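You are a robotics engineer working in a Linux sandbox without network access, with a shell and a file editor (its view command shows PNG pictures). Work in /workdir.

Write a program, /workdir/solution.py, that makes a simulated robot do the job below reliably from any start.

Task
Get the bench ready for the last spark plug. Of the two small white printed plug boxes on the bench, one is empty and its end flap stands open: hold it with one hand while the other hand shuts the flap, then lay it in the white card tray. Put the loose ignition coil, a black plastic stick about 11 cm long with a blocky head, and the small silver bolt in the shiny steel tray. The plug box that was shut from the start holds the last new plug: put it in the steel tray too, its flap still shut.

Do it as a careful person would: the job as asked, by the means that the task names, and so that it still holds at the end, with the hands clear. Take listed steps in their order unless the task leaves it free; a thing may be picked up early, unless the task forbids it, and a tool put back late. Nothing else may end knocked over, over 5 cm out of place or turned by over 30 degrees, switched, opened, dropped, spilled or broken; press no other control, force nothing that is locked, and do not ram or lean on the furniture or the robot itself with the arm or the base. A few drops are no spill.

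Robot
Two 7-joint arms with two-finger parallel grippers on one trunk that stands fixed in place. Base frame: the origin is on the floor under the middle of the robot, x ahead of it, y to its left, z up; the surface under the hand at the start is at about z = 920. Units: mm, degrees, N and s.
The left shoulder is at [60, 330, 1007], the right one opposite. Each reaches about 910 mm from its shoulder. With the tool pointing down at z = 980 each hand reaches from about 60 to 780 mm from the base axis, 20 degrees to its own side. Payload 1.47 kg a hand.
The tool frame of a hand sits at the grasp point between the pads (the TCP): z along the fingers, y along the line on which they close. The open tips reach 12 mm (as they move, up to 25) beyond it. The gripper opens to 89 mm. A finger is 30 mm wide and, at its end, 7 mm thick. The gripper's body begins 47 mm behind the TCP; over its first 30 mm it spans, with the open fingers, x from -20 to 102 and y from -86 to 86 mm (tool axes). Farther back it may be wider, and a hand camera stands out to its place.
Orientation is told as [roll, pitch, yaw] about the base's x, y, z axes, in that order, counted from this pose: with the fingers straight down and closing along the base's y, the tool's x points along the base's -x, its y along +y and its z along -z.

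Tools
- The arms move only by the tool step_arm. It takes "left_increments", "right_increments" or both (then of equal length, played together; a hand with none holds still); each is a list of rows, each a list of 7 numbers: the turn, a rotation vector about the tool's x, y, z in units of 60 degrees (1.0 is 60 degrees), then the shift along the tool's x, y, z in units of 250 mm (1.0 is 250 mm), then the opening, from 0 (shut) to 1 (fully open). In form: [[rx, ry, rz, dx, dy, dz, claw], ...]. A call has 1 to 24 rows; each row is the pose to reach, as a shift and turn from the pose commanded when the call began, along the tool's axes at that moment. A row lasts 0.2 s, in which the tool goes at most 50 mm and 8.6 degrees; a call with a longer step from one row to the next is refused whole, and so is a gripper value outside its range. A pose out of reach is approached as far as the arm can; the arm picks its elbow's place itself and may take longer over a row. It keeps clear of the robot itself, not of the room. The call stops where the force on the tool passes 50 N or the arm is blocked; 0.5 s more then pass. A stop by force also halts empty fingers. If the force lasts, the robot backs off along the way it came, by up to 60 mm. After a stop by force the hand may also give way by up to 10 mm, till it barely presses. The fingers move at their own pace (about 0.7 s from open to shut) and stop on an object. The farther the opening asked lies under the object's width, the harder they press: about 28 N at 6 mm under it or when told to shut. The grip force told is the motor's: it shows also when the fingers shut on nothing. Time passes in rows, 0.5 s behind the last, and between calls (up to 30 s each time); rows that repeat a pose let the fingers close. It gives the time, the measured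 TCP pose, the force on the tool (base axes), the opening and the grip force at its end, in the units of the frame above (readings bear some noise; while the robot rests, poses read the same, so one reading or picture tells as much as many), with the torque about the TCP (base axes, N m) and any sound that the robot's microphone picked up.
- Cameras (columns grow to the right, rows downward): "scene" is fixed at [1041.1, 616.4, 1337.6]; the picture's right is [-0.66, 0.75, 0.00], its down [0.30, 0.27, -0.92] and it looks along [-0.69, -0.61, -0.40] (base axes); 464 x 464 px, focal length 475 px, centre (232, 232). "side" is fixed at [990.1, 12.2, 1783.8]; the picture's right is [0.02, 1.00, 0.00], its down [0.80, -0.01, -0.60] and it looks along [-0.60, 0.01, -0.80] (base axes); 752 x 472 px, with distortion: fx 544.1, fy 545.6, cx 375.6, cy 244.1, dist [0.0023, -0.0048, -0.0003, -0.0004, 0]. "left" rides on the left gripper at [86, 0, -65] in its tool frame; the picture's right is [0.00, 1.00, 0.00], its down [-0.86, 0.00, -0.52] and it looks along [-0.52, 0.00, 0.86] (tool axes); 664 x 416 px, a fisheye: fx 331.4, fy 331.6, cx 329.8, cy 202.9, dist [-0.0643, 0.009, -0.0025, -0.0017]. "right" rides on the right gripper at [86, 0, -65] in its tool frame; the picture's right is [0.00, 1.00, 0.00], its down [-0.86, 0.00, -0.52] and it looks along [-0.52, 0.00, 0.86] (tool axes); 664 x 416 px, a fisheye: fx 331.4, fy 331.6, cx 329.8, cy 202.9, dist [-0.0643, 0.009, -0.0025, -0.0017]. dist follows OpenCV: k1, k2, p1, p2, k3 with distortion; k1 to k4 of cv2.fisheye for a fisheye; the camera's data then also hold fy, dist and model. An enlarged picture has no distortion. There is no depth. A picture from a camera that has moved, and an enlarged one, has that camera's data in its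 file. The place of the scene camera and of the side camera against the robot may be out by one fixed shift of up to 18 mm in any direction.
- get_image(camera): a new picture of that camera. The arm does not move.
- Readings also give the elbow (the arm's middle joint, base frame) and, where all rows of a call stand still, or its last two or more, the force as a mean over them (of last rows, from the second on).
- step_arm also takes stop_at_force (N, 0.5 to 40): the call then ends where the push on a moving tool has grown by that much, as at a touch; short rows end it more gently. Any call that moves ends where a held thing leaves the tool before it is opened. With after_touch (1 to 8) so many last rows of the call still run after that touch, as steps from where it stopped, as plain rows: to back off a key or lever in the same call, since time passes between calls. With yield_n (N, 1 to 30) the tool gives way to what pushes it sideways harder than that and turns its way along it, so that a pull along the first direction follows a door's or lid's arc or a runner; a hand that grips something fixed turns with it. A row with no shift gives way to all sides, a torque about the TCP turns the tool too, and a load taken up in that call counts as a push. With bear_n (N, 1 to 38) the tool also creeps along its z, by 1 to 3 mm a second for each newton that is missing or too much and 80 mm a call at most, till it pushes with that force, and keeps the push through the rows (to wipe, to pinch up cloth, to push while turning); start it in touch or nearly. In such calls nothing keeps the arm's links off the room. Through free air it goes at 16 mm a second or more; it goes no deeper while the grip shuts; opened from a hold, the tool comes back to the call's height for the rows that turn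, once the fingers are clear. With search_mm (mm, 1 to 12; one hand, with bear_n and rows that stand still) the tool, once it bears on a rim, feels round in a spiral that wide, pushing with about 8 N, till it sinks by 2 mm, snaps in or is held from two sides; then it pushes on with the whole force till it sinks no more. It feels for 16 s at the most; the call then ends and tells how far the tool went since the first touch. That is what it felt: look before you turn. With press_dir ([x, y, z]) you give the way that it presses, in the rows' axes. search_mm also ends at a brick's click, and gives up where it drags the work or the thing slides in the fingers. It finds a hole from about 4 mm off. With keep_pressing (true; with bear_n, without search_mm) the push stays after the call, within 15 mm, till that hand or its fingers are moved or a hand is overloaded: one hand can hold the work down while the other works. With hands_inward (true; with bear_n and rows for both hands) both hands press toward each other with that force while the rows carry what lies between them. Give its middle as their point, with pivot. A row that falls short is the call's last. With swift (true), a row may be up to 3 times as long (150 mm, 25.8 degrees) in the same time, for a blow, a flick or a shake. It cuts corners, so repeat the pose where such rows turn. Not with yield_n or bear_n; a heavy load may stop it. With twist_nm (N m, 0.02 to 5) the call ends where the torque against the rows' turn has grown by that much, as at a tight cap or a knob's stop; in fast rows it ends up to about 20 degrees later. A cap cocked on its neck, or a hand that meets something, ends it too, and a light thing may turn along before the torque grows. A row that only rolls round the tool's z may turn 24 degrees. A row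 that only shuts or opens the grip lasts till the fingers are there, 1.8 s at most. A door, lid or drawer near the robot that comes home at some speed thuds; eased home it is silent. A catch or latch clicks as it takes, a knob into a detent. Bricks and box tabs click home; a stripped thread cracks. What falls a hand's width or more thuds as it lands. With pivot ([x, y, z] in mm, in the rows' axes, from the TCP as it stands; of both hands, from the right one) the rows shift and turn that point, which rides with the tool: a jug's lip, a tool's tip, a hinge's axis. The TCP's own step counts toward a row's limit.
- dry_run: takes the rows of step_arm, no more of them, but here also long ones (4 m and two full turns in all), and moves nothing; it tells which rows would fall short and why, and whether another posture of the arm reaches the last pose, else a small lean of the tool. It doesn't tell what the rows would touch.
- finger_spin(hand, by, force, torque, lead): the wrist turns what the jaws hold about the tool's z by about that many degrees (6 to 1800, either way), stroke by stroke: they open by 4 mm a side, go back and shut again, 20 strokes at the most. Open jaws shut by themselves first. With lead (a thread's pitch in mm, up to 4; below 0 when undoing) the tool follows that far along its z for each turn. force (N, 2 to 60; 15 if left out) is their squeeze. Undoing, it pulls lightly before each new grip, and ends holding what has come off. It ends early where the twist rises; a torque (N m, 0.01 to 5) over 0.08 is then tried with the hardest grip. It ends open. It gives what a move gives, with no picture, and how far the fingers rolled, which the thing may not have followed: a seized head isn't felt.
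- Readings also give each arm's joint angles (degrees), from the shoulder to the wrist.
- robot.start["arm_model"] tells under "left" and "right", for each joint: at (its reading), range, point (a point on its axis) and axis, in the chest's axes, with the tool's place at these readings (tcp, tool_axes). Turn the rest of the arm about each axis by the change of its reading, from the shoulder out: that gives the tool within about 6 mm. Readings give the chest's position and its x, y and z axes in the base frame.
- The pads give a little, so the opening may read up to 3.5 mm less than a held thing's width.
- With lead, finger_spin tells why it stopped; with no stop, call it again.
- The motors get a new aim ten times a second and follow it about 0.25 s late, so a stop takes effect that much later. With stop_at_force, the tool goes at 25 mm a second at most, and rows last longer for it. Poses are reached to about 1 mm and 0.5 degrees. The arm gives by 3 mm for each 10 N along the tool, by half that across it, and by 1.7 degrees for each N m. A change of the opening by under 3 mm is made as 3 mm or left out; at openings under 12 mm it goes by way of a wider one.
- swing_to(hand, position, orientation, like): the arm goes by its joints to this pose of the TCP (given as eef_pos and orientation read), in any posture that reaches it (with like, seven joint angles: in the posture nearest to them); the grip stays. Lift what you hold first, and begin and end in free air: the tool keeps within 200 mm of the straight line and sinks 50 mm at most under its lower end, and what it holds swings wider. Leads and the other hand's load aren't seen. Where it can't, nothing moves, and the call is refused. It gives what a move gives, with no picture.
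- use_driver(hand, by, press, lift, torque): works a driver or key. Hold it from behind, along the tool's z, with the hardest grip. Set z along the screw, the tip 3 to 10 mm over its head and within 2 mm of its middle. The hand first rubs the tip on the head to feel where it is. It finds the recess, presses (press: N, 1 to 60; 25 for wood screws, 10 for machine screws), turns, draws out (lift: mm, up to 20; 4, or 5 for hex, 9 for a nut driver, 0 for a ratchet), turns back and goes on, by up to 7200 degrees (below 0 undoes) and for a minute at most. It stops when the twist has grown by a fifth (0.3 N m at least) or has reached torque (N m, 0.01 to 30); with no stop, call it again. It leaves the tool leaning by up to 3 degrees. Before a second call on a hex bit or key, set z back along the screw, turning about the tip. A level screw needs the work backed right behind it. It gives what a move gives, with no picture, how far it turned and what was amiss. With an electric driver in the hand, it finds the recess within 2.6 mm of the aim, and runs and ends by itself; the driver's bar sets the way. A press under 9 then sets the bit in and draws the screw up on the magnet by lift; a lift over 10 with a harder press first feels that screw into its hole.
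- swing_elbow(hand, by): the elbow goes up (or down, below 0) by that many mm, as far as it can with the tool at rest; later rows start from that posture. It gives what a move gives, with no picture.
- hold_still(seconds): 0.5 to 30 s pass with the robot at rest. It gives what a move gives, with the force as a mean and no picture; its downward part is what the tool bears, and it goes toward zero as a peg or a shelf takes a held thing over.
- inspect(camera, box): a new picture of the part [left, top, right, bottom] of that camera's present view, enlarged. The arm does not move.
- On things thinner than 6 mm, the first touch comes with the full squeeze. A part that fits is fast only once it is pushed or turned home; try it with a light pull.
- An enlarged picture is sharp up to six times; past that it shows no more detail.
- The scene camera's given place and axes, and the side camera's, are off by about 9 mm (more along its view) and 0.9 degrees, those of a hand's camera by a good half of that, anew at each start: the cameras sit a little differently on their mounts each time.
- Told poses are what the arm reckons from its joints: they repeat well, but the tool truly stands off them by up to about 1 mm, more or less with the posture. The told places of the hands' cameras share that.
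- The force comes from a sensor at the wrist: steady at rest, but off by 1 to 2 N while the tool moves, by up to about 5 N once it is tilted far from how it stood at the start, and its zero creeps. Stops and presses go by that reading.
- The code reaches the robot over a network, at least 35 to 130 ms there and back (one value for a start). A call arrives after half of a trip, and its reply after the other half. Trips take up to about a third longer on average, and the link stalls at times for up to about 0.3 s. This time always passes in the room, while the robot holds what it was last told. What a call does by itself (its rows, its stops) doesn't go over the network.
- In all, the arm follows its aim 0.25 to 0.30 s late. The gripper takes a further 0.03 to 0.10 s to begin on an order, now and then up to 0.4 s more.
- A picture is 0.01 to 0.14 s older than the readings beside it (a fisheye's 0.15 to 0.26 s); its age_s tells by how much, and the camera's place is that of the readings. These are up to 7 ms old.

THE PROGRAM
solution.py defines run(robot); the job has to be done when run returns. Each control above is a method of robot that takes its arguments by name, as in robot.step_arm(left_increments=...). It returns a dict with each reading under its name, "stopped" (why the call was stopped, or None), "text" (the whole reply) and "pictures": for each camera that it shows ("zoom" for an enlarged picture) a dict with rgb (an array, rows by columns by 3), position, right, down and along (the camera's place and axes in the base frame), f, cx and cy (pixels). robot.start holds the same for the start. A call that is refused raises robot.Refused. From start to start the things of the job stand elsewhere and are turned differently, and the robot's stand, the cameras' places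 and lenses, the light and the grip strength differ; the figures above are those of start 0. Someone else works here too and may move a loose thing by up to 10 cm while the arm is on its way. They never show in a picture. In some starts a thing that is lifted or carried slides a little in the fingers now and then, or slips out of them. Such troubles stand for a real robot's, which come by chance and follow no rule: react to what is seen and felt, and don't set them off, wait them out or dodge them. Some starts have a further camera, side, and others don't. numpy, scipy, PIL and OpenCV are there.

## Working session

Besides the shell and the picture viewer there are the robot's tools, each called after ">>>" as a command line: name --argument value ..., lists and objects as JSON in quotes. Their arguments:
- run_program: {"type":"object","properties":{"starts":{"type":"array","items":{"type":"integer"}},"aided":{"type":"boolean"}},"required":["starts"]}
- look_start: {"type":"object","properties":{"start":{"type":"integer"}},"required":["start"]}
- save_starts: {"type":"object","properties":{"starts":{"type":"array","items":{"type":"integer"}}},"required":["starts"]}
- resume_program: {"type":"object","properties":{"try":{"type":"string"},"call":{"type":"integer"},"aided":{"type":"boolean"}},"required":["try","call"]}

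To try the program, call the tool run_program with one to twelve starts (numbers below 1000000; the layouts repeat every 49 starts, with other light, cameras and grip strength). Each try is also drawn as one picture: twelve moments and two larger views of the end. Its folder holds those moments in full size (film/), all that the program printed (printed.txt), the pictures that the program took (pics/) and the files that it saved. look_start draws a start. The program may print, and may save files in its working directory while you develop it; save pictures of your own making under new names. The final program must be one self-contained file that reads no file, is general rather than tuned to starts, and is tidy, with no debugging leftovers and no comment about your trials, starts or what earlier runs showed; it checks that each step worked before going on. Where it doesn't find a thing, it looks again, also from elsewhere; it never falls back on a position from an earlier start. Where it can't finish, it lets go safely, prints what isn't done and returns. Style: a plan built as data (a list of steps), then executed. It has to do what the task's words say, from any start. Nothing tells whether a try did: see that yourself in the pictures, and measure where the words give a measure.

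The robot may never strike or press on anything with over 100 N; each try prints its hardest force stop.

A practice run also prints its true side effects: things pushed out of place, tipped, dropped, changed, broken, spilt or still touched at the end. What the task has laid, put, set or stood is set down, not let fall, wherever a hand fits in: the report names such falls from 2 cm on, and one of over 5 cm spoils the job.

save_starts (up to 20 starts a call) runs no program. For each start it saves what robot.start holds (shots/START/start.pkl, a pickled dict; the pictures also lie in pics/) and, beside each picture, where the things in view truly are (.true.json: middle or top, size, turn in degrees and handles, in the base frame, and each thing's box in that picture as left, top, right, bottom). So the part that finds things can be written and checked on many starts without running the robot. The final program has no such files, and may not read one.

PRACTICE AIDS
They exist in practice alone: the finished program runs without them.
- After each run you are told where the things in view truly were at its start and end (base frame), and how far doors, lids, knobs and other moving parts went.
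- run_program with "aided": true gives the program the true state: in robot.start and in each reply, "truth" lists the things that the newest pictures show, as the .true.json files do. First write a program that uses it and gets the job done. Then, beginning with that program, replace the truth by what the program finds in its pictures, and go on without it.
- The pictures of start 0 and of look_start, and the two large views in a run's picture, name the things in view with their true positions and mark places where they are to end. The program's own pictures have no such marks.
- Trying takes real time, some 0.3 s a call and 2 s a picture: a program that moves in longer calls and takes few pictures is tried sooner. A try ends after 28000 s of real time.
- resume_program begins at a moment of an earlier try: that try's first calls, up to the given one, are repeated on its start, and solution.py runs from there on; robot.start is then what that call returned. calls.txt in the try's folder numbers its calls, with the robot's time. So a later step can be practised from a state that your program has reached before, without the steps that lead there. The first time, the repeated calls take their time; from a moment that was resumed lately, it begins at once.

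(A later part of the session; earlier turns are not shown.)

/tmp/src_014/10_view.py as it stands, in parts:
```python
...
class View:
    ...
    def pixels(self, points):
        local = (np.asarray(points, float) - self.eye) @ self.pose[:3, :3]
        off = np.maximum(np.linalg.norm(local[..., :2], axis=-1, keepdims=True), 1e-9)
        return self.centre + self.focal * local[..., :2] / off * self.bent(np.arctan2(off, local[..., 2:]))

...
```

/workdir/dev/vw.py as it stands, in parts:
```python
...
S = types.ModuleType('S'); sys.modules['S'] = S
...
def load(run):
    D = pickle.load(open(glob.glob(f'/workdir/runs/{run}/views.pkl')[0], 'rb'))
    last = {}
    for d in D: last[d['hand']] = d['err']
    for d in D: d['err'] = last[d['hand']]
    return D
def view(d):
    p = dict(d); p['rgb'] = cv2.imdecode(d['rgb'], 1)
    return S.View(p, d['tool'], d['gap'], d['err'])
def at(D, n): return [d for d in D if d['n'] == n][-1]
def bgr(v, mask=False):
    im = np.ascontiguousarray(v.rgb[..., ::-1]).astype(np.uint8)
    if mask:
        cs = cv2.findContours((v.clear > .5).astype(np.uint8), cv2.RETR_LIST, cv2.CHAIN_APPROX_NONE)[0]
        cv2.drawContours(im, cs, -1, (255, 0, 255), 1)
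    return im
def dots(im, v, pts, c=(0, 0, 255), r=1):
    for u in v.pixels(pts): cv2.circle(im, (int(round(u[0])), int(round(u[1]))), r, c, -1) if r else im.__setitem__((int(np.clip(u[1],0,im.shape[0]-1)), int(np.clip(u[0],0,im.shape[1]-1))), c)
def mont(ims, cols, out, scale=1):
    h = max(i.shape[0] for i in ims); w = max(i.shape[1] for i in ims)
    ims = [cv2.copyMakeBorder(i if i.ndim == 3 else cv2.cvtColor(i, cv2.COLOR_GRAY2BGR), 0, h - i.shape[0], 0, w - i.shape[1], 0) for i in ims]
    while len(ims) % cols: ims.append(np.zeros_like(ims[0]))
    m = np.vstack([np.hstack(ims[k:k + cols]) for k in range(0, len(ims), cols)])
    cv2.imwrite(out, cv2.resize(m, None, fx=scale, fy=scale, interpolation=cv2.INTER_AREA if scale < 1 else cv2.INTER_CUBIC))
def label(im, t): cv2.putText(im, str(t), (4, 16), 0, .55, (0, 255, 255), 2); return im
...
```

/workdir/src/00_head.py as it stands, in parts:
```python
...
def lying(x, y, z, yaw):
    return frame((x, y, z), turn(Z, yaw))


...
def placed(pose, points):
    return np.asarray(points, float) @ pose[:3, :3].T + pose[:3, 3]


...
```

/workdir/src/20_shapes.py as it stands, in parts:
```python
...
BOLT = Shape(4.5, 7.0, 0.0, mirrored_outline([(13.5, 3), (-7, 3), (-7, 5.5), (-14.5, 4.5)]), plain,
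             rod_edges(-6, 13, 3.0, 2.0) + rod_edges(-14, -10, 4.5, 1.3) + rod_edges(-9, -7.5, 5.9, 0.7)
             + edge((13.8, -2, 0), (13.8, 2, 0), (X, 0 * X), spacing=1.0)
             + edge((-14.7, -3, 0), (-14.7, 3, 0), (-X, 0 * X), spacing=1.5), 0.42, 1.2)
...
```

```bash
cd /workdir && echo "### 116"; dev/L 017_start116 171 400 | cut -c1-190 | grep -v "spot [a-z]* tray M" | head -30; for s in 119 121 122; do echo "#### $s"; dev/L 017_start$s 50 400 | cut -c1-170 | grep -v "spot [a-z]* tray M\|=====" | grep "INJECT\|PRINT\|INTRAY\|identify\|ASIDE\|REFUSED\|spot bolt M\|grasp bolt" | head -32; done
```

```text
### 116
[171 311.4] spot bolt NOT SEEN true [218, 237, 929] y27.0 t81 [[]]  0.3s
[171 311.4] spot bolt NOT SEEN true [218, 237, 929] y27.0 t81 [[]]  0.5s
[171 311.4] INTRAY bolt M0.36  e0.50 m0.00 in1.00 ar0.11 seen1.00 (216.2,238.1,928.0 h150) true [218, 237, 929] y27.0 t81 [[]] 0.2s
[171 311.4] ===== put the full box in the steel tray
[171 311.4] grasp full box right along 0 flip 180 lean 0 roll 0 skew 0 open 41 crowd 0.0 onward 0.2 0.1s
[175 318.9] spot full box M0.97* e0.81 m0.94 in0.89 ar0.06 seen1.00 (650.7,-150.8,932.5 h-90) true [650, -150, 932] y-90.0 t0 [[0.97, 0.07, -0.34]]  0.5s
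[175 318.9] grasp full box right along 0 flip 180 lean 0 roll 0 skew 0 open 41 crowd 0.0 onward 0.2 0.1s
[178 322.2] spot full box M0.97* e0.86 m0.97 in0.80 ar0.09 seen1.00 (650.6,-151.1,932.5 h-90) true [650, -150, 932] y-90.0 t0 [[0.97, 0.03, -0.22]]  0.5s
[184 336.6] INJECT full box rim2 depth 21 (291.9,243.9,977.5 h-108)
[185 338.2] PRINT Trying to put the full box in the steel tray: the full box is not between the fingers.
[185 338.2] ===== put the full box in the steel tray
[189 342] spot full box NOT SEEN true [299, 243, 950] y-105.0 t50 [[-0.41]]  0.4s
[192 345.2] spot full box NOT SEEN true [299, 243, 950] y-105.0 t50 [[-0.42]]  0.5s
[195 349.5] spot full box NOT SEEN true [299, 243, 950] y-105.0 t50 [[]]  0.3s
[198 354.8] spot full box NOT SEEN true [299, 243, 950] y-105.0 t50 [[-0.45]]  0.3s
[198 354.8] spot full box NOT SEEN true [299, 243, 950] y-105.0 t50 [[]]  0.4s
[198 354.8] INTRAY full box M0.62* e0.52 m0.63 in0.91 ar0.03 seen1.00 (294.6,245.2,936.0 h-104) true [299, 243, 950] y-105.0 t50 [[0.45, 0.4, 0.34, 0.24, 0.21]] 1.5s
[198 354.8] ===== look into the trays once more
[202 364] spot coil M-0.07  e0.21 m0.26 in0.33 ar0.01 seen1.00 (287.5,249.9,935.5 h76) true [265, 255, 936] y68.0 t89 [[]]  0.3s
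[202 364] spot bolt M0.31  e0.46 m0.00 in1.00 ar0.12 seen1.00 (223.3,235.7,928.0 h155) true [218, 237, 929] y27.0 t81 [[0.36, 0.27]]  0.4s
[202 364] spot full box M0.14  e0.30 m-0.24 in0.83 ar0.03 seen1.00 (296,248.9,936.0 h-99) true [299, 243, 950] y-105.0 t50 [[-0.42]]  0.5s
[206 372.1] spot empty box M0.77* e0.60 m0.96 in0.90 ar0.05 seen1.00 (287.7,-57.7,936.0 h121) true [288, -57, 936] y121.0 t0 [[-0.32, -0.4]]  0.5s
[206 372.1] ===== take the hands clear
[207 375.6] PRINT The bench is ready.
#### 119
[ 56 128.4] INJECT empty box rim depth -8 (338.3,-63.9,983.5 h151 pitch7 roll0)
[ 57 130.1] PRINT Trying to lay the empty box in the card tray: the empty box is not between the fingers.
[ 68 152.9] PRINT Trying to lay the empty box in the card tray: the empty box is no longer where it was.
[ 77 175] PRINT Trying to lay the empty box in the card tray: the empty box is no longer where it was.
[ 85 192.9] PRINT Trying to lay the empty box in the card tray: the empty box is no longer where it was.
[117 252.2] PRINT Trying to put the coil in the steel tray: the coil is no longer where it was.
[134 279.1] INJECT coil descent depth 32 (449.5,49,956.6 h90)
[135 280.7] PRINT Trying to put the coil in the steel tray: the coil is not between the fingers.
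[148 297.4] INTRAY coil M0.70* e0.55 m0.82 in0.91 ar0.03 seen1.00 (435.8,47.4,935.5 h92) true [448, 53, 936] y-81.0 t89 [[0.69, 0.38, 0.3]] 1.6s
[148 297.4] grasp bolt left along -4 flip 0 lean 0 roll 0 skew 0 open 28 crowd 0.0 onward 0.9 0.3s
[151 305.1] spot bolt M0.69* e0.71 m0.00 in1.00 ar0.02 seen1.00 (356,152.3,924.5 h33) true [355, 153, 925] y-90.0 t81 [[0.69, 0.03, -0.71]]  0.4s
[151 305.1] grasp bolt left along -4 flip 0 lean 0 roll 0 skew 0 open 28 crowd 0.0 onward 0.9 0.3s
[154 308.4] spot bolt M0.75* e0.77 m0.00 in1.00 ar0.02 seen1.00 (355,151.9,924.5 h34) true [355, 153, 925] y-90.0 t81 [[0.75, 0.32, 0.07]]  0.4s
[160 319.3] INJECT bolt rim2 depth 22 (436.9,72,969.8 h15)
[161 321] PRINT Trying to put the bolt in the steel tray: the bolt is not between the fingers.
[174 338.1] INTRAY bolt M0.40  e0.52 m0.00 in0.92 ar0.07 seen1.00 (426.1,55.3,928.0 h34) true [433, 65, 949] y116.0 t101 [[0.35]] 0.3s
[174 338.1] grasp bolt left along -4 flip 0 lean 0 roll 0 skew 40 open 57 crowd 35.5 onward 0.9 2.4s
[186 362] INTRAY bolt M0.47* e0.58 m0.00 in1.00 ar0.09 seen1.00 (428.4,66,931.5 h49) true [433, 65, 949] y116.0 t101 [[0.54]] 0.2s
[186 362] grasp bolt right along -12 flip 0 lean 0 roll 0 skew 40 open 57 crowd 23.2 onward 0.9 2.5s
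[191 374] spot bolt M0.14  e0.24 m0.00 in1.00 ar0.09 seen1.00 (431.2,69.1,928.0 h50) true [433, 65, 949] y116.0 t101 [[]]  0.4s
[195 401.8] PRINT Trying to put the bolt in the steel tray: the fingers hold something wider than the bolt.
[208 419.1] INTRAY bolt M0.17  e0.62 m0.00 in0.70 ar0.25 seen1.00 (410.3,84.9,928.0 h102) true [425, 62, 949] y92.0 t92 [[]] 0.2s
[208 419.1] grasp bolt right along -4 flip 0 lean 0 roll 0 skew 40 open 57 crowd 34.9 onward 0.9 2.1s
[214 432.3] spot bolt M-0.69  e0.66 m0.00 in1.00 ar1.12 seen1.00 (411.5,76,924.5 h102) true [425, 62, 949] y92.0 t92 [[-0.31]]  0.3s
[214 432.3] grasp bolt right along -4 flip 0 lean 0 roll 0 skew 0 open 28 crowd 48.1 onward 0.9 2.0s
[229 455.1] INTRAY bolt NOT SEEN true [425, 62, 949] y92.0 t92 [[]] 0.2s
[229 455.1] PRINT Trying to put the bolt in the steel tray: the bolt is no longer where it was.
[261 503.9] identify bolt M0.43* e0.72 m0.00 in0.58 ar0.07 seen1.00 (889.7,-477.9,924.5 h168) true [425, 62, 949] y92.0 t92 [[0.43, 0.37, 0.15, 0.03, -0.58]] 2.3s
[261 503.9] grasp bolt right along 2 flip 180 lean 30 roll -24 skew -40 open 57 crowd 29.2 onward 4.3 0.7s
[273 524.2] INTRAY bolt NOT SEEN true [425, 62, 949] y92.0 t92 [] 0.0s
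[273 524.2] PRINT Trying to put the bolt in the steel tray: the bolt is no longer where it was.
[305 573.3] identify bolt NOT SEEN true [425, 62, 949] y92.0 t92 [[0.12, 0.09, -0.15, -0.22, -0.23]] 2.4s
#### 121
[ 56 124.9] INJECT empty box rim2 depth 7 (337,-246.4,978.6 h161 pitch1 roll-0)
[ 57 126.6] PRINT Trying to lay the empty box in the card tray: the empty box is not between the fingers.
[ 98 193.7] INJECT coil hover depth 33 (517,100.1,974.5 h87)
[ 99 195.4] PRINT Trying to put the coil in the steel tray: the coil is not between the fingers.
[112 213.1] INTRAY coil M0.65* e0.66 m0.07 in0.96 ar0.02 seen1.00 (519.9,120,935.5 h81) true [529, 119, 936] y-99.0 t89 [[0.65, 0.36, 0.32, 0.21, 0.16]] 1.8s
[112 213.1] grasp bolt left along -4 flip 0 lean 0 roll 0 skew 0 open 28 crowd 0.0 onward 0.8 0.3s
[115 221.3] spot bolt M0.73* e0.75 m0.00 in1.00 ar0.01 seen1.00 (355.8,103,924.5 h34) true [355, 103, 925] y-90.0 t81 [[0.73]]  0.4s
[115 221.3] grasp bolt left along -4 flip 0 lean 0 roll 0 skew 0 open 28 crowd 0.0 onward 0.8 0.3s
[118 224.7] spot bolt M0.73* e0.77 m0.00 in0.97 ar0.02 seen1.00 (355.1,102.7,924.5 h35) true [355, 103, 925] y-90.0 t81 [[0.73, 0.43, -0.03]]  0.3s
[124 235.9] INJECT bolt rim depth 4 (485.8,75.9,969.5 h11)
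[125 237.6] PRINT Trying to put the bolt in the steel tray: the bolt is not between the fingers.
[138 255.4] INTRAY bolt NOT SEEN true [496, 60, 929] y177.0 t81 [[]] 0.1s
[138 255.4] PRINT Trying to put the bolt in the steel tray: the bolt is no longer where it was.
[169 305.4] identify bolt M0.43* e0.72 m0.00 in0.50 ar0.04 seen1.00 (889.7,-531.2,924.5 h169) true [496, 60, 929] y177.0 t81 [[0.43, 0.07, 0.01, -0.16, -0.23]] 2.3s
[169 305.4] grasp bolt right along 2 flip 180 lean 30 roll -24 skew -40 open 57 crowd 27.1 onward 0.7 0.4s
[181 326.2] INTRAY bolt NOT SEEN true [496, 60, 929] y177.0 t81 [] 0.0s
[181 326.2] PRINT Trying to put the bolt in the steel tray: the bolt is no longer where it was.
[213 378.9] identify bolt NOT SEEN true [496, 60, 929] y177.0 t81 [[0.18, 0.02, -0.03, -0.05, -0.14]] 2.3s
[213 378.9] PRINT Trying to put the bolt in the steel tray: the bolt is not to be seen on the bench.
[245 434.1] identify bolt NOT SEEN true [496, 60, 929] y177.0 t81 [[0.12, 0.03, -0.17, -0.22, -0.39]] 2.3s
[245 434.1] PRINT Trying to put the bolt in the steel tray: the bolt is not to be seen on the bench.
[271 476] identify bolt NOT SEEN true [496, 60, 929] y177.0 t81 [[0.26, 0.19, 0.08, -0.04, -0.12]] 1.5s
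[271 476] PRINT Trying to put the bolt in the steel tray: the bolt is not to be seen on the bench.
[303 528.5] identify bolt NOT SEEN true [496, 60, 929] y177.0 t81 [[0.05, 0.02, -0.12, -0.27, -0.37]] 2.1s
[303 528.5] PRINT Trying to put the bolt in the steel tray: the bolt is not to be seen on the bench.
[335 582.3] identify bolt NOT SEEN true [496, 60, 929] y177.0 t81 [[0.17, 0.13, 0.07, 0, -0.12]] 2.3s
[335 582.3] PRINT Trying to put the bolt in the steel tray: the bolt is not to be seen on the bench.
[351 615.2] INJECT full box descent depth 34 (561.4,124.2,957.8 h-94)
[354 619.3] PRINT Trying to put the full box in the steel tray: the full box met something on its way down.
[354 619.3] ASIDE full box
[385 676.6] PRINT Trying to put the full box in the steel tray: the fingers met something above the full box.
[394 697.4] PRINT Trying to put the full box in the steel tray: the fingers met something above the full box.
#### 122
[ 59 132.5] INJECT empty box hover depth 44 (447.5,13.1,975.0 h-165)
[ 60 134.1] PRINT Trying to lay the empty box in the card tray: the empty box is not between the fingers.
[ 73 150.4] INTRAY empty box M0.62* e0.46 m0.78 in0.94 ar0.01 seen1.00 (442.8,11.7,936.0 h-165) true [443, 12, 936] y-165.0 t0 [[0.62, 0.27, 0.25, 0.19, 0.08]] 1.4s
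[ 87 177.4] INJECT coil rim depth -3 (683.8,308.7,978.2 h116 pitch0 roll-5)
[ 88 179] PRINT Trying to put the coil in the steel tray: the coil is not between the fingers.
[119 224.4] grasp bolt left along -4 flip 0 lean 0 roll 0 skew 0 open 28 crowd 0.0 onward 1.7 0.4s
[122 229.8] spot bolt M0.67* e0.69 m0.00 in1.00 ar0.01 seen1.00 (355.9,152.9,924.5 h33) true [355, 153, 925] y-90.0 t81 [[0.67, -0.16]]  0.4s
[122 229.8] grasp bolt left along -4 flip 0 lean 0 roll 0 skew 0 open 28 crowd 0.0 onward 1.7 0.3s
[125 233.2] spot bolt M0.74* e0.77 m0.00 in0.99 ar0.02 seen1.00 (355.3,152.1,924.5 h35) true [355, 153, 925] y-90.0 t81 [[0.74, 0.09, -0.42]]  0.5s
[134 248.8] INJECT bolt descent depth 23 (601.8,346.5,949.0 h50)
[135 250.4] PRINT Trying to put the bolt in the steel tray: the bolt is not between the fingers.
[139 254.4] spot bolt M0.39  e0.64 m0.00 in1.00 ar0.21 seen0.39 (538.5,258.4,924.5 h-121) true [599, 341, 929] y-76.0 t81 [[0.39, -0.17]]  0.5s
[139 254.4] grasp bolt left along 2 flip 180 lean 30 roll 24 skew 0 open 21 crowd 3.4 onward 3.6 2.1s
[151 275.4] INTRAY bolt NOT SEEN true [599, 341, 929] y-76.0 t81 [[0.21]] 0.2s
[151 275.4] PRINT Trying to put the bolt in the steel tray: the bolt is no longer where it was.
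[182 322.2] identify bolt NOT SEEN true [599, 341, 929] y-76.0 t81 [[0.3, 0.29, 0.24, -0.07, -0.17]] 2.1s
[182 322.2] PRINT Trying to put the bolt in the steel tray: the bolt is not to be seen on the bench.
[214 375.7] identify bolt M0.49* e0.70 m0.00 in0.78 ar0.08 seen1.00 (889.9,-477.9,924.5 h168) true [599, 341, 929] y-76.0 t81 [[0.49, 0.27, 0.02, -0.08, -0.46]] 2.1s
[214 375.7] grasp bolt right along 2 flip 180 lean 30 roll 24 skew 0 open 21 crowd 39.6 onward inf 0.5s
[217 384.3] spot bolt M0.52* e0.60 m0.00 in0.91 ar0.03 seen1.00 (884.8,-476.5,924.5 h173) true [599, 341, 929] y-76.0 t81 [[0.56, -0.24]]  0.4s
[217 384.3] grasp bolt right along 2 flip 180 lean 30 roll -16 skew -40 open 57 crowd 32.3 onward inf 0.7s
[229 402] spot bolt M0.37  e0.64 m0.00 in0.61 ar0.06 seen1.00 (887.3,-475.4,924.5 h169) true [599, 341, 929] y-76.0 t81 [[0.37]]  0.4s
[234 418.9] PRINT Trying to put the bolt in the steel tray: the right arm stopped (stopped in row 11 (right hand): the held thing left the tool; the commanded pose is now
[235 421.5] grasp bolt right along 2 flip 180 lean 30 roll -16 skew -40 open 57 crowd 32.0 onward inf 0.6s
[245 434] spot bolt M0.41  e0.61 m0.00 in0.75 ar0.07 seen1.00 (900.3,-484.8,924.5 h-4) true [599, 341, 929] y-76.0 t81 [[0.41, -0.33, -0.45]]  0.6s
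[245 434] grasp bolt right along -12 flip 0 lean 30 roll -24 skew 0 open 21 crowd 21.4 onward inf 0.7s
[249 441] spot bolt M0.45* e0.59 m0.00 in0.90 ar0.07 seen1.00 (892.6,-485.7,924.5 h-163) true [599, 341, 929] y-76.0 t81 [[0.45, 0.25, -0.72]]  0.4s
[249 441] PRINT Trying to put the bolt in the steel tray: the bolt is no longer where it was.
[250 443.8] grasp bolt right along 2 flip 180 lean 30 roll 24 skew 0 open 28 crowd 29.4 onward inf 0.5s
[254 448.3] spot bolt M0.38  e0.56 m0.00 in0.91 ar0.12 seen1.00 (898.3,-484.2,924.5 h-176) true [599, 341, 929] y-76.0 t81 [[0.38, -0.21, -0.23]]  0.4s
[254 448.3] grasp bolt right along 2 flip 180 lean 30 roll -16 skew -40 open 57 crowd 31.2 onward inf 0.5s
[266 465.8] spot bolt M0.43* e0.62 m0.00 in0.75 ar0.06 seen1.00 (897.2,-484.6,924.5 h-178) true [599, 341, 929] y-76.0 t81 [[0.44, -0.22, -0.41]]  0.4s
```

```bash
cd /workdir && dev/L 017_start116 136 141 a | cut -c1-220; echo; dev/L 017_start119 56 100 | cut -c1-200 | grep -v "=====\|card tray M"; echo; grep -h "step_\|swing" runs/016_*/log.txt | awk '{for(i=1;i<=NF;i++) if($i=="gap" && $(i+2)>15) print int($(i+1)*2)/2}' | sort -n | uniq -c | tr '\n' ';'
```

```text
[136 260] spot steel tray M0.68* e0.73 m0.00 in1.00 ar0.28 seen0.91 (265.6,267.4,920.0 h70) true [266, 268, 932] y-110.0 t0 [[0.68]] ['coil'] 0.3s
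[136 260] spot bolt M0.62* e0.65 m0.00 in0.98 ar0.02 seen1.00 (305.2,153.8,924.5 h32) true [305, 154, 925] y-90.0 t81 [[0.62, 0.05]]  0.5s
[137 263.7]    step_ l 11 [306.4, 145.2, 950.5] q [40, -18, 1, 136, -5, 77, -106] gap 21.2 0.0 F [-0.2, 0.2, 0]  
[138 264.8]    step_ l 2 [305.6, 144.7, 950.4] q [40, -18, 1, 136, -4, 77, -106] gap 14.4 0.0 F [-0.4, 0, -0.1]  
[139 265.8]    step_ l 1 [306.5, 144, 954.1] q [40, -18, 1, 136, -4, 78, -106] gap 0.0 22.2 F [-0.5, -1.1, 7.2]  
[139 265.8] PRINT Trying to put the bolt in the steel tray: the bolt is not between the fingers.
[139 265.8] ===== put the bolt in the steel tray
[140 266.8]    step_ l 5 [311.7, 134.5, 994.6] q [40, -17, 1, 128, -4, 84, -106] gap 0.0 21.3 F [-0.5, 0.4, 0.6] STOP row 3 (left hand): the held thing left the tool; the comman 
[140 266.8] PRINT Trying to put the bolt in the steel tray: the left arm stopped (stopped in row 3 (left hand): the held thing left the tool; the commanded pose is now the measured one).
[140 266.8] ===== put the bolt in the steel tray
[141 268]    step_ l 3 [323.3, 115.9, 1069.4] q [40, -14, 2, 113, -4, 96, -106] gap 0.0 21.1 F [-0.2, 0.1, 0.2]  
[141 268] grasp bolt left along -4 flip 180 lean 0 roll 8 skew 0 open 21 crowd 0.0 onward 1.2 0.7s

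[ 56 128.4] INJECT empty box rim depth -8 (338.3,-63.9,983.5 h151 pitch7 roll0)
[ 57 130.1] PRINT Trying to lay the empty box in the card tray: the empty box is not between the fingers.
[ 61 133.8] spot empty box M0.65* e0.81 m0.19 in0.93 ar0.42 seen0.62 (330.1,-83.7,932.5 h166) true [338, -82, 951] y166.0 t27 [[0.65, -0.1]]  0.3s
[ 61 133.8] grasp empty box right along -28 flip 180 lean -10 roll -24 skew 0 open 41 crowd 26.0 onward 0.2 4.9s
[ 64 142.2] spot empty box M0.44  e0.50 m0.49 in0.81 ar0.22 seen0.55 (339.8,-77.9,932.5 h158) true [338, -85, 950] y169.0 t27 [[0.44, -0.08]]  0.5s
[ 64 142.2] grasp empty box right along -35 flip 0 lean 30 roll 24 skew 0 open 41 crowd 2.5 onward 0.5 3.9s
[ 68 152.9] spot empty box M0.39  e0.60 m0.37 in0.92 ar0.66 seen0.85 (338,-94.5,932.5 h178) true [338, -85, 950] y169.0 t27 [[0.44, 0.39, -0.15]]  0.5s
[ 68 152.9] PRINT Trying to lay the empty box in the card tray: the empty box is no longer where it was.
[ 69 155.1] grasp empty box right along -35 flip 180 lean 0 roll -24 skew 40 open 74 crowd 0.1 onward 0.2 4.1s
[ 73 164.4] spot card tray NOT SEEN true [296, -25, 935] y26.0 t0 [[0.17]]  0.2s
[ 73 164.4] spot empty box M0.54* e0.77 m-0.05 in0.99 ar0.53 seen0.59 (325.6,-88,932.5 h-10) true [338, -85, 950] y169.0 t27 [[0.54, -0.3, -0.63]]  0.5s
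[ 73 164.4] grasp empty box right along 5 flip 0 lean 10 roll 24 skew 0 open 41 crowd 32.8 onward 0.3 5.2s
[ 77 175] spot empty box M0.50* e0.52 m0.43 in0.95 ar0.24 seen0.59 (340.6,-80.2,932.5 h164) true [338, -85, 950] y169.0 t27 [[0.5, 0.07]]  0.4s
[ 77 175] PRINT Trying to lay the empty box in the card tray: the empty box is no longer where it was.
[ 78 177] grasp empty box right along -35 flip 180 lean 0 roll 0 skew 0 open 41 crowd 25.7 onward 0.2 4.4s
[ 82 185.5] spot empty box M0.61* e0.79 m0.21 in0.96 ar0.53 seen0.68 (330.3,-87.6,932.5 h169) true [338, -85, 950] y169.0 t27 [[0.61, 0.41]]  0.4s
[ 82 185.5] grasp empty box right along -35 flip 180 lean 0 roll 0 skew 0 open 41 crowd 23.4 onward 0.2 4.2s
[ 85 192.9] spot card tray NOT SEEN true [296, -25, 935] y26.0 t0 [[0.13]]  0.2s
[ 85 192.9] spot empty box M0.54* e0.84 m-0.07 in0.78 ar0.44 seen0.55 (324.2,-87.1,932.5 h-10) true [338, -85, 950] y169.0 t27 [[0.54, -0]]  0.4s
[ 85 192.9] PRINT Trying to lay the empty box in the card tray: the empty box is no longer where it was.
[ 86 195.1] grasp empty box right along 20 flip 0 lean -10 roll 24 skew 0 open 41 crowd 30.4 onward 0.2 4.9s
[ 90 204.7] spot empty box M0.54* e0.73 m-0.06 in0.85 ar0.25 seen0.45 (329.7,-74.5,932.5 h-17) true [338, -85, 950] y169.0 t27 [[0.54, -0.16]]  0.4s
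[ 90 204.7] grasp empty box right along 20 flip 0 lean 0 roll 0 skew 0 open 34 crowd 37.9 onward 0.2 3.4s
[ 94 214.3] spot empty box M0.52* e0.87 m-0.13 in0.85 ar0.58 seen0.46 (327.8,-86.3,932.5 h-12) true [338, -85, 950] y169.0 t27 [[0.52, -0.01, -0.42]]  0.5s

     84 0;      8 11.5;     43 12;      5 20.5;     40 21;      7 21.5;     82 24;     19 24.5;
```

```bash
cd /workdir && dev/L 017_start121 351 420 | cut -c1-200 | grep -v "=====" | head -40; grep -n "calls\|slip\|someone" runs/017_start118/*.txt | head
```

```text
[351 615.2] INJECT full box descent depth 34 (561.4,124.2,957.8 h-94)
[354 619.3] PRINT Trying to put the full box in the steel tray: the full box met something on its way down.
[354 619.3] ASIDE full box
[354 619.3] set_down full box tool (440,151.8,949.1 h90 pitch10 roll0) thing (440,154.8,932.5 h-90)
[357 624.2] set_down full box tool (358.3,151.8,949.1 h90 pitch10 roll0) thing (358.3,154.8,932.5 h-90)
[360 628.6] set_down full box tool (300,211.4,949.1 h90 pitch10 roll0) thing (300,214.3,932.5 h-90)
[363 633.3] set_down full box tool (300.5,211,949.3 h90 pitch10 roll-0) thing (300.4,214,932.7 h-90)
[370 640.5] spot full box M0.34  e0.65 m0.20 in0.94 ar0.83 seen1.00 (297.3,213.1,932.5 h-87) true [300, 215, 957] y-86.0 t0 [[0.34, 0.06, 0.03]]  0.6s
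[370 640.5] grasp full box left along 0 flip 0 lean 0 roll 0 skew 0 open 34 crowd 55.5 onward 2.4 6.1s
[374 654.2] spot full box M0.44* e0.69 m0.55 in0.85 ar0.76 seen1.00 (294.5,235,932.5 h-87) true [300, 215, 957] y-86.0 t0 [[0.44, 0.13, -0.06]]  0.6s
[374 654.2] grasp full box left along 0 flip 0 lean 0 roll 0 skew 0 open 34 crowd 58.1 onward 2.4 6.4s
[377 663.9] spot full box NOT SEEN true [301, 216, 957] y-86.0 t4 [[0.01, -0.03, -0.16]]  0.6s
[382 670.5] spot full box M0.34  e0.54 m0.47 in0.91 ar0.69 seen1.00 (284.4,222.8,932.5 h-86) true [300, 216, 957] y-86.0 t0 [[0.34, 0.12, 0.04]]  0.6s
[385 676.6] PRINT Trying to put the full box in the steel tray: the fingers met something above the full box.
[386 677.9] grasp full box left along 0 flip 0 lean 0 roll 0 skew 0 open 34 crowd 56.8 onward 2.4 4.9s
[389 685.5] spot full box M0.35  e0.59 m0.55 in0.85 ar0.77 seen1.00 (296.2,235.3,932.5 h-85) true [300, 216, 957] y-85.0 t0 [[0.35, -0.12, -0.13]]  0.5s
[389 685.5] grasp full box left along 0 flip 0 lean 0 roll 0 skew 0 open 34 crowd 57.1 onward 2.4 4.9s
[392 693.5] spot full box M0.01  e0.57 m0.15 in0.55 ar0.94 seen1.00 (291.6,229.7,932.5 h-86) true [300, 216, 957] y-85.0 t0 [[-0.01, -0.14, -0.17]]  0.5s
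[394 697.4] PRINT Trying to put the full box in the steel tray: the fingers met something above the full box.
[395 698.8] grasp full box left along 0 flip 0 lean 0 roll 0 skew 0 open 34 crowd 57.5 onward 2.4 4.8s
[398 706.3] spot full box M0.36  e0.61 m0.54 in0.86 ar0.77 seen1.00 (290.4,231.5,932.5 h-79) true [297, 215, 957] y-78.0 t0 [[0.36, -0.03, -0.1]]  0.5s
[398 706.3] grasp full box left along 0 flip 0 lean 0 roll 0 skew 0 open 34 crowd 57.9 onward 2.4 5.0s
[401 714.5] spot full box NOT SEEN true [297, 215, 957] y-78.0 t0 [[0.01, -0.01, -0.19]]  0.4s
[406 721.1] spot full box M0.31  e0.52 m0.49 in0.91 ar0.73 seen1.00 (282.6,221.9,932.5 h-77) true [297, 215, 957] y-78.0 t0 [[0.31, 0.13, 0.04]]  0.5s
[409 726.6] PRINT Trying to put the full box in the steel tray: the fingers met something above the full box.
[410 727.9] grasp full box left along 0 flip 0 lean 0 roll 0 skew 0 open 34 crowd 54.5 onward 2.4 4.8s
[413 735.5] spot full box M0.38  e0.63 m0.56 in0.85 ar0.78 seen1.00 (289,233.1,932.5 h-78) true [296, 215, 957] y-78.0 t0 [[0.38, -0.09, -0.12]]  0.4s
[413 735.5] grasp full box left along 0 flip 0 lean 0 roll 0 skew 0 open 34 crowd 55.5 onward 2.4 4.7s
[416 743.3] spot full box NOT SEEN true [296, 215, 957] y-78.0 t0 [[0.02, -0.1, -0.17]]  0.5s
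```

```bash
cd /workdir && ls runs/017_start116/pics | sed -n '1,400p' | tr '\n' ' ' | cut -c1-900; echo; sed -n 134,142p runs/017_start116/calls.txt | cut -c1-200; grep -h "grasp bolt" runs/01[456]_*/log.txt | awk '{for(i=1;i<=NF;i++) if($i=="along") print $(i+1),$(i+3),$(i+5),$(i+7),$(i+9),$(i+11)}' | sort | uniq -c
```

```text
000_left.json 000_left.png 000_right.json 000_right.png 000_scene.json 000_scene.png 000_side.json 000_side.png 005_left.json 005_left.png 008_left.json 008_left.png 012_left.json 012_left.png 015_left.json 015_left.png 020_left.json 020_left.png 025_right.json 025_right.png 029_right.json 029_right.png 032_right.json 032_right.png 036_right.json 036_right.png 040_right.json 040_right.png 044_right.json 044_right.png 047_right.json 047_right.png 060_left.json 060_left.png 068_left.json 068_left.png 073_right.json 073_right.png 081_right.json 081_right.png 084_right.json 084_right.png 088_right.json 088_right.png 091_right.json 091_right.png 097_left.json 097_left.png 101_left.json 101_left.png 113_left.json 113_left.png 117_left.json 117_left.png 120_left.json 120_left.png 130_left.json 130_left.png 133_left.json 133_left.png 136_left.json 136_left.png 145_left.json 145_left.png 148_left

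134 258.9 s step_arm
135 260.0 s hold_still
136 260.1 s get_image
137 263.7 s step_arm
138 264.8 s step_arm
139 265.8 s step_arm
140 266.8 s step_arm
141 268.0 s step_arm
142 270.5 s step_arm
      1 -12 0 0 8 20 40
      1 -4 0 -10 0 0 28
      9 -4 0 0 0 -20 40
      4 -4 0 0 0 -40 57
      1 -4 0 0 0 0 21
     57 -4 0 0 0 0 28
      2 -4 0 0 0 40 57
      1 -4 0 10 -24 0 28
      1 -4 0 30 -24 -20 40
      2 -4 180 -10 -16 0 28
      2 -4 180 0 0 0 28
      1 2 0 30 -24 -20 40
      1 2 0 30 -24 0 28
```

```bash
cd /workdir && grep -H -A12 "grasp bolt.*roll -\?\(16\|24\)" runs/01[456]_*/log.txt | grep -v "tray M\|swing" | cut -c6-200 | sed 's/log.txt//; s/q \[[^]]*\]//' | head -50
```

```text
014_start4/:[126 196.2] grasp bolt left along -4 flip 180 lean -10 roll -16 skew 0 open 28 crowd 0.0 onward 2.0 0.4s
014_start4/-[127 198.1]    step_ l 3 [299.9, 331.7, 1069.3]  gap 20.7 23.6 F [0.7, 0.2, -1.9]  
014_start4/-[128 199.8]    step_ l 1 [300.1, 331.8, 1069.7]  gap 88.8 0.1 F [0.8, 0.3, 0.4]  thud
014_start4/-[128 199.8] PRINT Trying to put the bolt in the steel tray: the coil is not between the fingers.
014_start4/:[128 199.8] grasp bolt left along -4 flip 180 lean -10 roll -16 skew 0 open 28 crowd 0.0 onward 0.5 0.3s
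014_start4/-[131 204.4] spot bolt False M0.07  e0.65 m0.00 in1.00 ar0.49 seen1.00 (780.1,601.3,924.5 h93 pitch0 roll0) true [355.0, 153.0, 925.0] y-90.0 t81 [0.24, -0.05] 0.4s
014_start4/-[133 208.9]    step_ l 1 [707.1, 573.8, 1140.2]  gap 88.8 0.1 F [0.8, 0.3, 0.0]  
014_start4/-[135 210.0] spot bolt False M0.03  e0.47 m0.00 in0.99 ar0.36 seen1.00 (779.0,599.6,924.5 h92 pitch0 roll0) true [355.0, 153.0, 925.0] y-90.0 t81 [0.19] 0.4s
014_start4/-[137 213.6]    step_ l 1 [668.8, 559.6, 1179.8]  gap 88.8 0.1 F [1.1, 0.4, -0.5]  
014_start4/-[139 214.7] spot bolt False M-0.04  e0.45 m0.00 in0.98 ar0.40 seen1.00 (780.7,599.7,924.5 h93 pitch0 roll0) true [355.0, 153.0, 925.0] y-90.0 t81 [0.15, -0.07] 0.4s
014_start4/-[141 219.7]    step_ l 1 [668.7, 559.3, 1179.9]  gap 88.8 0.1 F [1.1, 0.3, -0.1]  
014_start4/-[143 220.8] spot bolt False M0.16  e0.68 m0.00 in1.00 ar0.43 seen1.00 (780.7,600.4,924.5 h92 pitch0 roll0) true [355.0, 153.0, 925.0] y-90.0 t81 [0.27, 0.07] 0.4s
014_start4/-[143 220.8] PRINT Trying to put the bolt in the steel tray: the bolt is no longer where it was.

015_start8/:[132 241.8] grasp bolt left along -4 flip 0 lean 10 roll -24 skew 0 open 28 crowd 16.7 onward 2.4 2.3s
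015_start8/-[136 252.3] spot bolt M0.79* e0.79 m0.00 in1.00 ar0.00 seen1.00 (341.1,220.8,928.0 h-24 pitch0 roll0) true [405.0, 225.0, 929.0] y-130.0 t81 [[], [0.79, 0.7, 0.63]]  0.5s
015_start8/-[136 252.3] grasp bolt left along -12 flip 0 lean 0 roll 8 skew 20 open 40 crowd 37.6 onward 2.5 2.2s
015_start8/-[138 259.6]    step_ l 2 [329.8, 216.0, 992.5]  gap 40.0 0.1 F [0.3, 0.5, 0.4]  
015_start8/-[140 260.7] spot bolt M0.73* e0.73 m0.00 in0.99 ar0.00 seen1.00 (335.7,215.1,928.0 h-21 pitch0 roll0) true [405.0, 225.0, 929.0] y-130.0 t81 [[-0.19, -0.65], [0.72, 0.7, 0.42]]
015_start8/-[141 262.4]    step_ l 1 [324.6, 210.9, 991.6]  gap 40.0 0.0 F [0.4, 0.8, 0.5]  
015_start8/-[142 264.7]    step_ l 10 [324.4, 212.8, 969.7]  gap 40.0 0.7 F [0.0, 0.1, 1.4] STOP row 9 (left hand): the force on the tool changed by as much 
015_start8/-[142 264.7] PRINT Trying to put the bolt in the steel tray: the fingers met something above the bolt.

016_start107/:[ 81 162.5] grasp bolt left along 2 flip 0 lean 30 roll -24 skew -20 open 40 crowd 5.3 onward 2.7 0.4s
016_start107/-[ 84 166.3] spot bolt NOT SEEN true [355.0, 103.0, 925.0] y-90.0 t81 [[-0.32]]  0.3s
016_start107/-[ 87 169.8] spot bolt NOT SEEN true [355.0, 103.0, 925.0] y-90.0 t81 [[0.06]]  0.3s
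016_start107/-[ 90 173.4] spot bolt NOT SEEN true [355.0, 103.0, 925.0] y-90.0 t81 [[-0.19, -0.36]]  0.3s
016_start107/-[ 93 178.6] spot bolt NOT SEEN true [355.0, 103.0, 925.0] y-90.0 t81 [[-0.1]]  0.4s
016_start107/-[ 93 178.6] spot bolt NOT SEEN true [355.0, 103.0, 925.0] y-90.0 t81 [[-0.06]]  0.4s
016_start107/-[ 93 178.6] INTRAY bolt NOT SEEN true [355.0, 103.0, 925.0] y-90.0 t81 [] 0.0s
016_start107/-[ 93 178.6] PRINT Trying to put the bolt in the steel tray: the bolt is no longer where it was.
016_start107/-[ 93 178.6] ===== put the bolt in the steel tray

016_start107/:[118 212.6] grasp bolt left along 2 flip 0 lean 30 roll -24 skew 0 open 28 crowd 0.0 onward 2.7 0.5s
016_start107/-[122 221.7] spot bolt NOT SEEN true [355.0, 103.0, 925.0] y-90.0 t81 [[-0.14, -0.33]]  0.4s
016_start107/-[125 225.8] spot bolt NOT SEEN true [355.0, 103.0, 925.0] y-90.0 t81 [[-0.02, -0.13]]  0.4s
016_start107/-[128 229.6] spot bolt NOT SEEN true [355.0, 103.0, 925.0] y-90.0 t81 [[0.0, -0.19, -0.35]]  0.4s
016_start107/-[131 234.7] spot bolt NOT SEEN true [355.0, 103.0, 925.0] y-90.0 t81 [[0.11, 0.06]]  0.5s
016_start107/-[131 234.7] spot bolt NOT SEEN true [355.0, 103.0, 925.0] y-90.0 t81 [[-0.1, -0.19]]  0.6s
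016_start107/-[131 234.7] INTRAY bolt NOT SEEN true [355.0, 103.0, 925.0] y-90.0 t81 [] 0.0s
016_start107/-[131 234.7] PRINT Trying to put the bolt in the steel tray: the bolt is no longer where it was.

016_start113/:[110 201.8] grasp bolt left along -4 flip 0 lean 30 roll -24 skew -20 open 40 crowd 9.8 onward 2.4 0.5s
016_start113/-[113 208.3] spot bolt NOT SEEN true [355.0, 103.0, 925.0] y-90.0 t81 [[-0.04]]  0.4s
016_start113/-[116 212.1] spot bolt NOT SEEN true [355.0, 103.0, 925.0] y-90.0 t81 [[-0.08]]  0.5s
016_start113/-[119 216.1] spot bolt NOT SEEN true [355.0, 103.0, 925.0] y-90.0 t81 [[-0.23]]  0.4s
016_start113/-[122 221.6] spot bolt NOT SEEN true [355.0, 103.0, 925.0] y-90.0 t81 [[-0.23]]  0.4s
016_start113/-[122 221.6] spot bolt NOT SEEN true [355.0, 103.0, 925.0] y-90.0 t81 [[-0.13]]  0.5s
016_start113/-[122 221.6] INTRAY bolt NOT SEEN true [355.0, 103.0, 925.0] y-90.0 t81 [] 0.0s
016_start113/-[122 221.6] PRINT Trying to put the bolt in the steel tray: the bolt is no longer where it was.
```

```bash
cd /workdir && dev/L 017_start121 346 368 a | sed 's/q \[[^]]*\]//' | cut -c1-200
```

```text
[346 608.2]    step_ r 12 [559.9, 118.2, 994.8]  gap 24.4 21.6 F [-0.2, 0.5, 0.4]  
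[348 609.4] spot steel tray M0.81* e0.85 m0.00 in1.00 ar0.23 seen0.52 (539.6,110.6,920.0 h86) true [539, 110, 932] y86.0 t0 [[0.8]] ['coil'] 0.3s
[348 609.4] set_down full box tool (561.3,121.2,952.6 h86 pitch10 roll0) thing (561.5,124.2,936.0 h-94)
[349 611.6]    step_ r 1 [560.9, 121.3, 995.2]  gap 24.4 21.1 F [0.1, 0.5, 0.5]  
[350 613.5]    step_ r 6 [561.7, 121.3, 973.9]  gap 24.4 21.2 F [0, 0.5, 0.6]  
[351 615.2]    step_ r 4 [561.6, 121.3, 973.8]  gap 36.3 0.1 F [0, 0.4, 1.2]  
[351 615.2] INJECT full box descent depth 34 (561.4,124.2,957.8 h-94)
[352 617.1]    step_ r 4 [561.6, 121.3, 974.1]  gap 24.8 23.8 F [0.1, 0.5, 1.5]  
[353 618.2]    step_ r 3 [561.6, 121.3, 974.1]  gap 24.8 24.1 F [-0.1, 0.5, 1.6] STOP row 1 (right hand): the force on the tool changed by as muc 
[354 619.3]    step_ r 2 [560.6, 121.6, 993.7]  gap 24.8 24.6 F [-0.1, 0.5, 0.2]  
[354 619.3] PRINT Trying to put the full box in the steel tray: the full box met something on its way down.
[354 619.3] ===== put the full box in the steel tray
[354 619.3] ASIDE full box
[354 619.3] set_down full box tool (440,151.8,949.1 h90 pitch10 roll0) thing (440,154.8,932.5 h-90)
[355 622.1]    step_ r 5 [440.1, 151.2, 994.4]  gap 24.8 23.6 F [1, 0.9, 3.5]  
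[356 623.3]    step_ r 20 [440, 151.2, 994.4]  gap 24.8 23.4 F [0.6, 0.9, 2.3] STOP row 2 (right hand): the force on the tool changed by as muc 
[357 624.2]    step_ r 1 [440.2, 151.4, 994.6]  gap 24.8 24.2 F [-0.1, 0.4, 1.8]  
[357 624.2] set_down full box tool (358.3,151.8,949.1 h90 pitch10 roll0) thing (358.3,154.8,932.5 h-90)
[358 626.6]    step_ r 3 [357.5, 152.5, 994.5]  gap 24.8 23.2 F [-0.2, 1.3, 2.9]  
[359 627.8]    step_ r 20 [357.8, 152.3, 994.4]  gap 24.8 22.8 F [-0.3, 1, 2.8] STOP row 3 (right hand): the force on the tool changed by as muc 
[360 628.6]    step_ r 1 [358.5, 152, 994.3]  gap 24.8 23.2 F [-0.3, 0.9, 1.6]  
[360 628.6] set_down full box tool (300,211.4,949.1 h90 pitch10 roll0) thing (300,214.3,932.5 h-90)
[361 631.1]    step_ r 3 [300.3, 211.1, 994.6]  gap 24.4 23.2 F [1.2, -0.3, 3.6]  
[362 632.4]    step_ r 20 [300.4, 211.1, 994.5]  gap 24.4 23.5 F [0.7, 0.8, 2.2] STOP row 3 (right hand): the force on the tool changed by as muc 
[363 633.3]    step_ r 1 [300.5, 211, 994.6]  gap 24.4 23.7 F [0.2, 0.8, 1.6]  
[363 633.3] set_down full box tool (300.5,211,949.3 h90 pitch10 roll-0) thing (300.4,214,932.7 h-90)
[364 634.4]    step_ r 20 [300.6, 211.1, 994.5]  gap 24.4 23.1 F [0, 0.8, 1.8] STOP row 3 (right hand): the force on the tool changed by as muc 
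[365 635.9]    step_ r 3 [299.9, 211.6, 994.4]  gap 30.4 0.1 F [-0.1, 0.7, 1.1]  
[366 636.8]    step_ r 1 [300.9, 210.9, 994.6]  gap 30.4 0.0 F [-0.1, 0.8, 1.1]  
[367 638.1]    step_ r 3 [300.3, 197.4, 1069.4]  gap 30.4 0.0 F [0, 0.6, 0.4]  
[368 639.4]    step_ r 1 [300.5, 197.3, 1070.2]  gap 88.8 0.2 F [-0.2, 0.8, 1.3]  
```

```bash
cd /workdir && python3 - <<'E'
import sys; sys.path.insert(0,'dev')
from vw import *
D=load('017_start122'); ims=[]
for n in (217,229,139):
    v=view(at(D,n)); im=bgr(v)
    p={217:S.lying(884.8,-476.5,924.5,173),229:S.lying(887.3,-475.4,924.5,169),139:S.lying(538.5,258.4,924.5,-121)}[n]
    dots(im,v,S.placed(p,S.BOLT.body),r=0)
    u=v.pixels(p[:3,3]).astype(int); x0,y0=np.clip(u[0]-90,0,664-180),np.clip(u[1]-70,0,416-140)
    ims+= [label(im.copy(),n), cv2.resize(im[y0:y0+140,x0:x0+180],None,fx=3,fy=3,interpolation=cv2.INTER_CUBIC)]
mont(ims,2,'/tmp/m.png',0.8)
E
grep -h "grasp" runs/016_*/log.txt | grep -v "crowd 0.0" | cut -c13-120
```

```text
grasp bolt left along 2 flip 0 lean 30 roll -24 skew -20 open 40 crowd 5.3 onward 2.7 0.4s
grasp full box left along 0 flip 0 lean 30 roll 8 skew 0 open 41 crowd 0.1 onward 1.0 0.9s
grasp bolt left along -4 flip 0 lean 30 roll -24 skew -20 open 40 crowd 9.8 onward 2.4 0.5s
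grasp full box left along -30 flip 0 lean 0 roll 0 skew 0 open 41 crowd 12.0 onward 0.9 3.0s
grasp empty box right along -28 flip 180 lean 0 roll 0 skew -20 open 54 crowd 15.2 onward 1.0 1.4s
```

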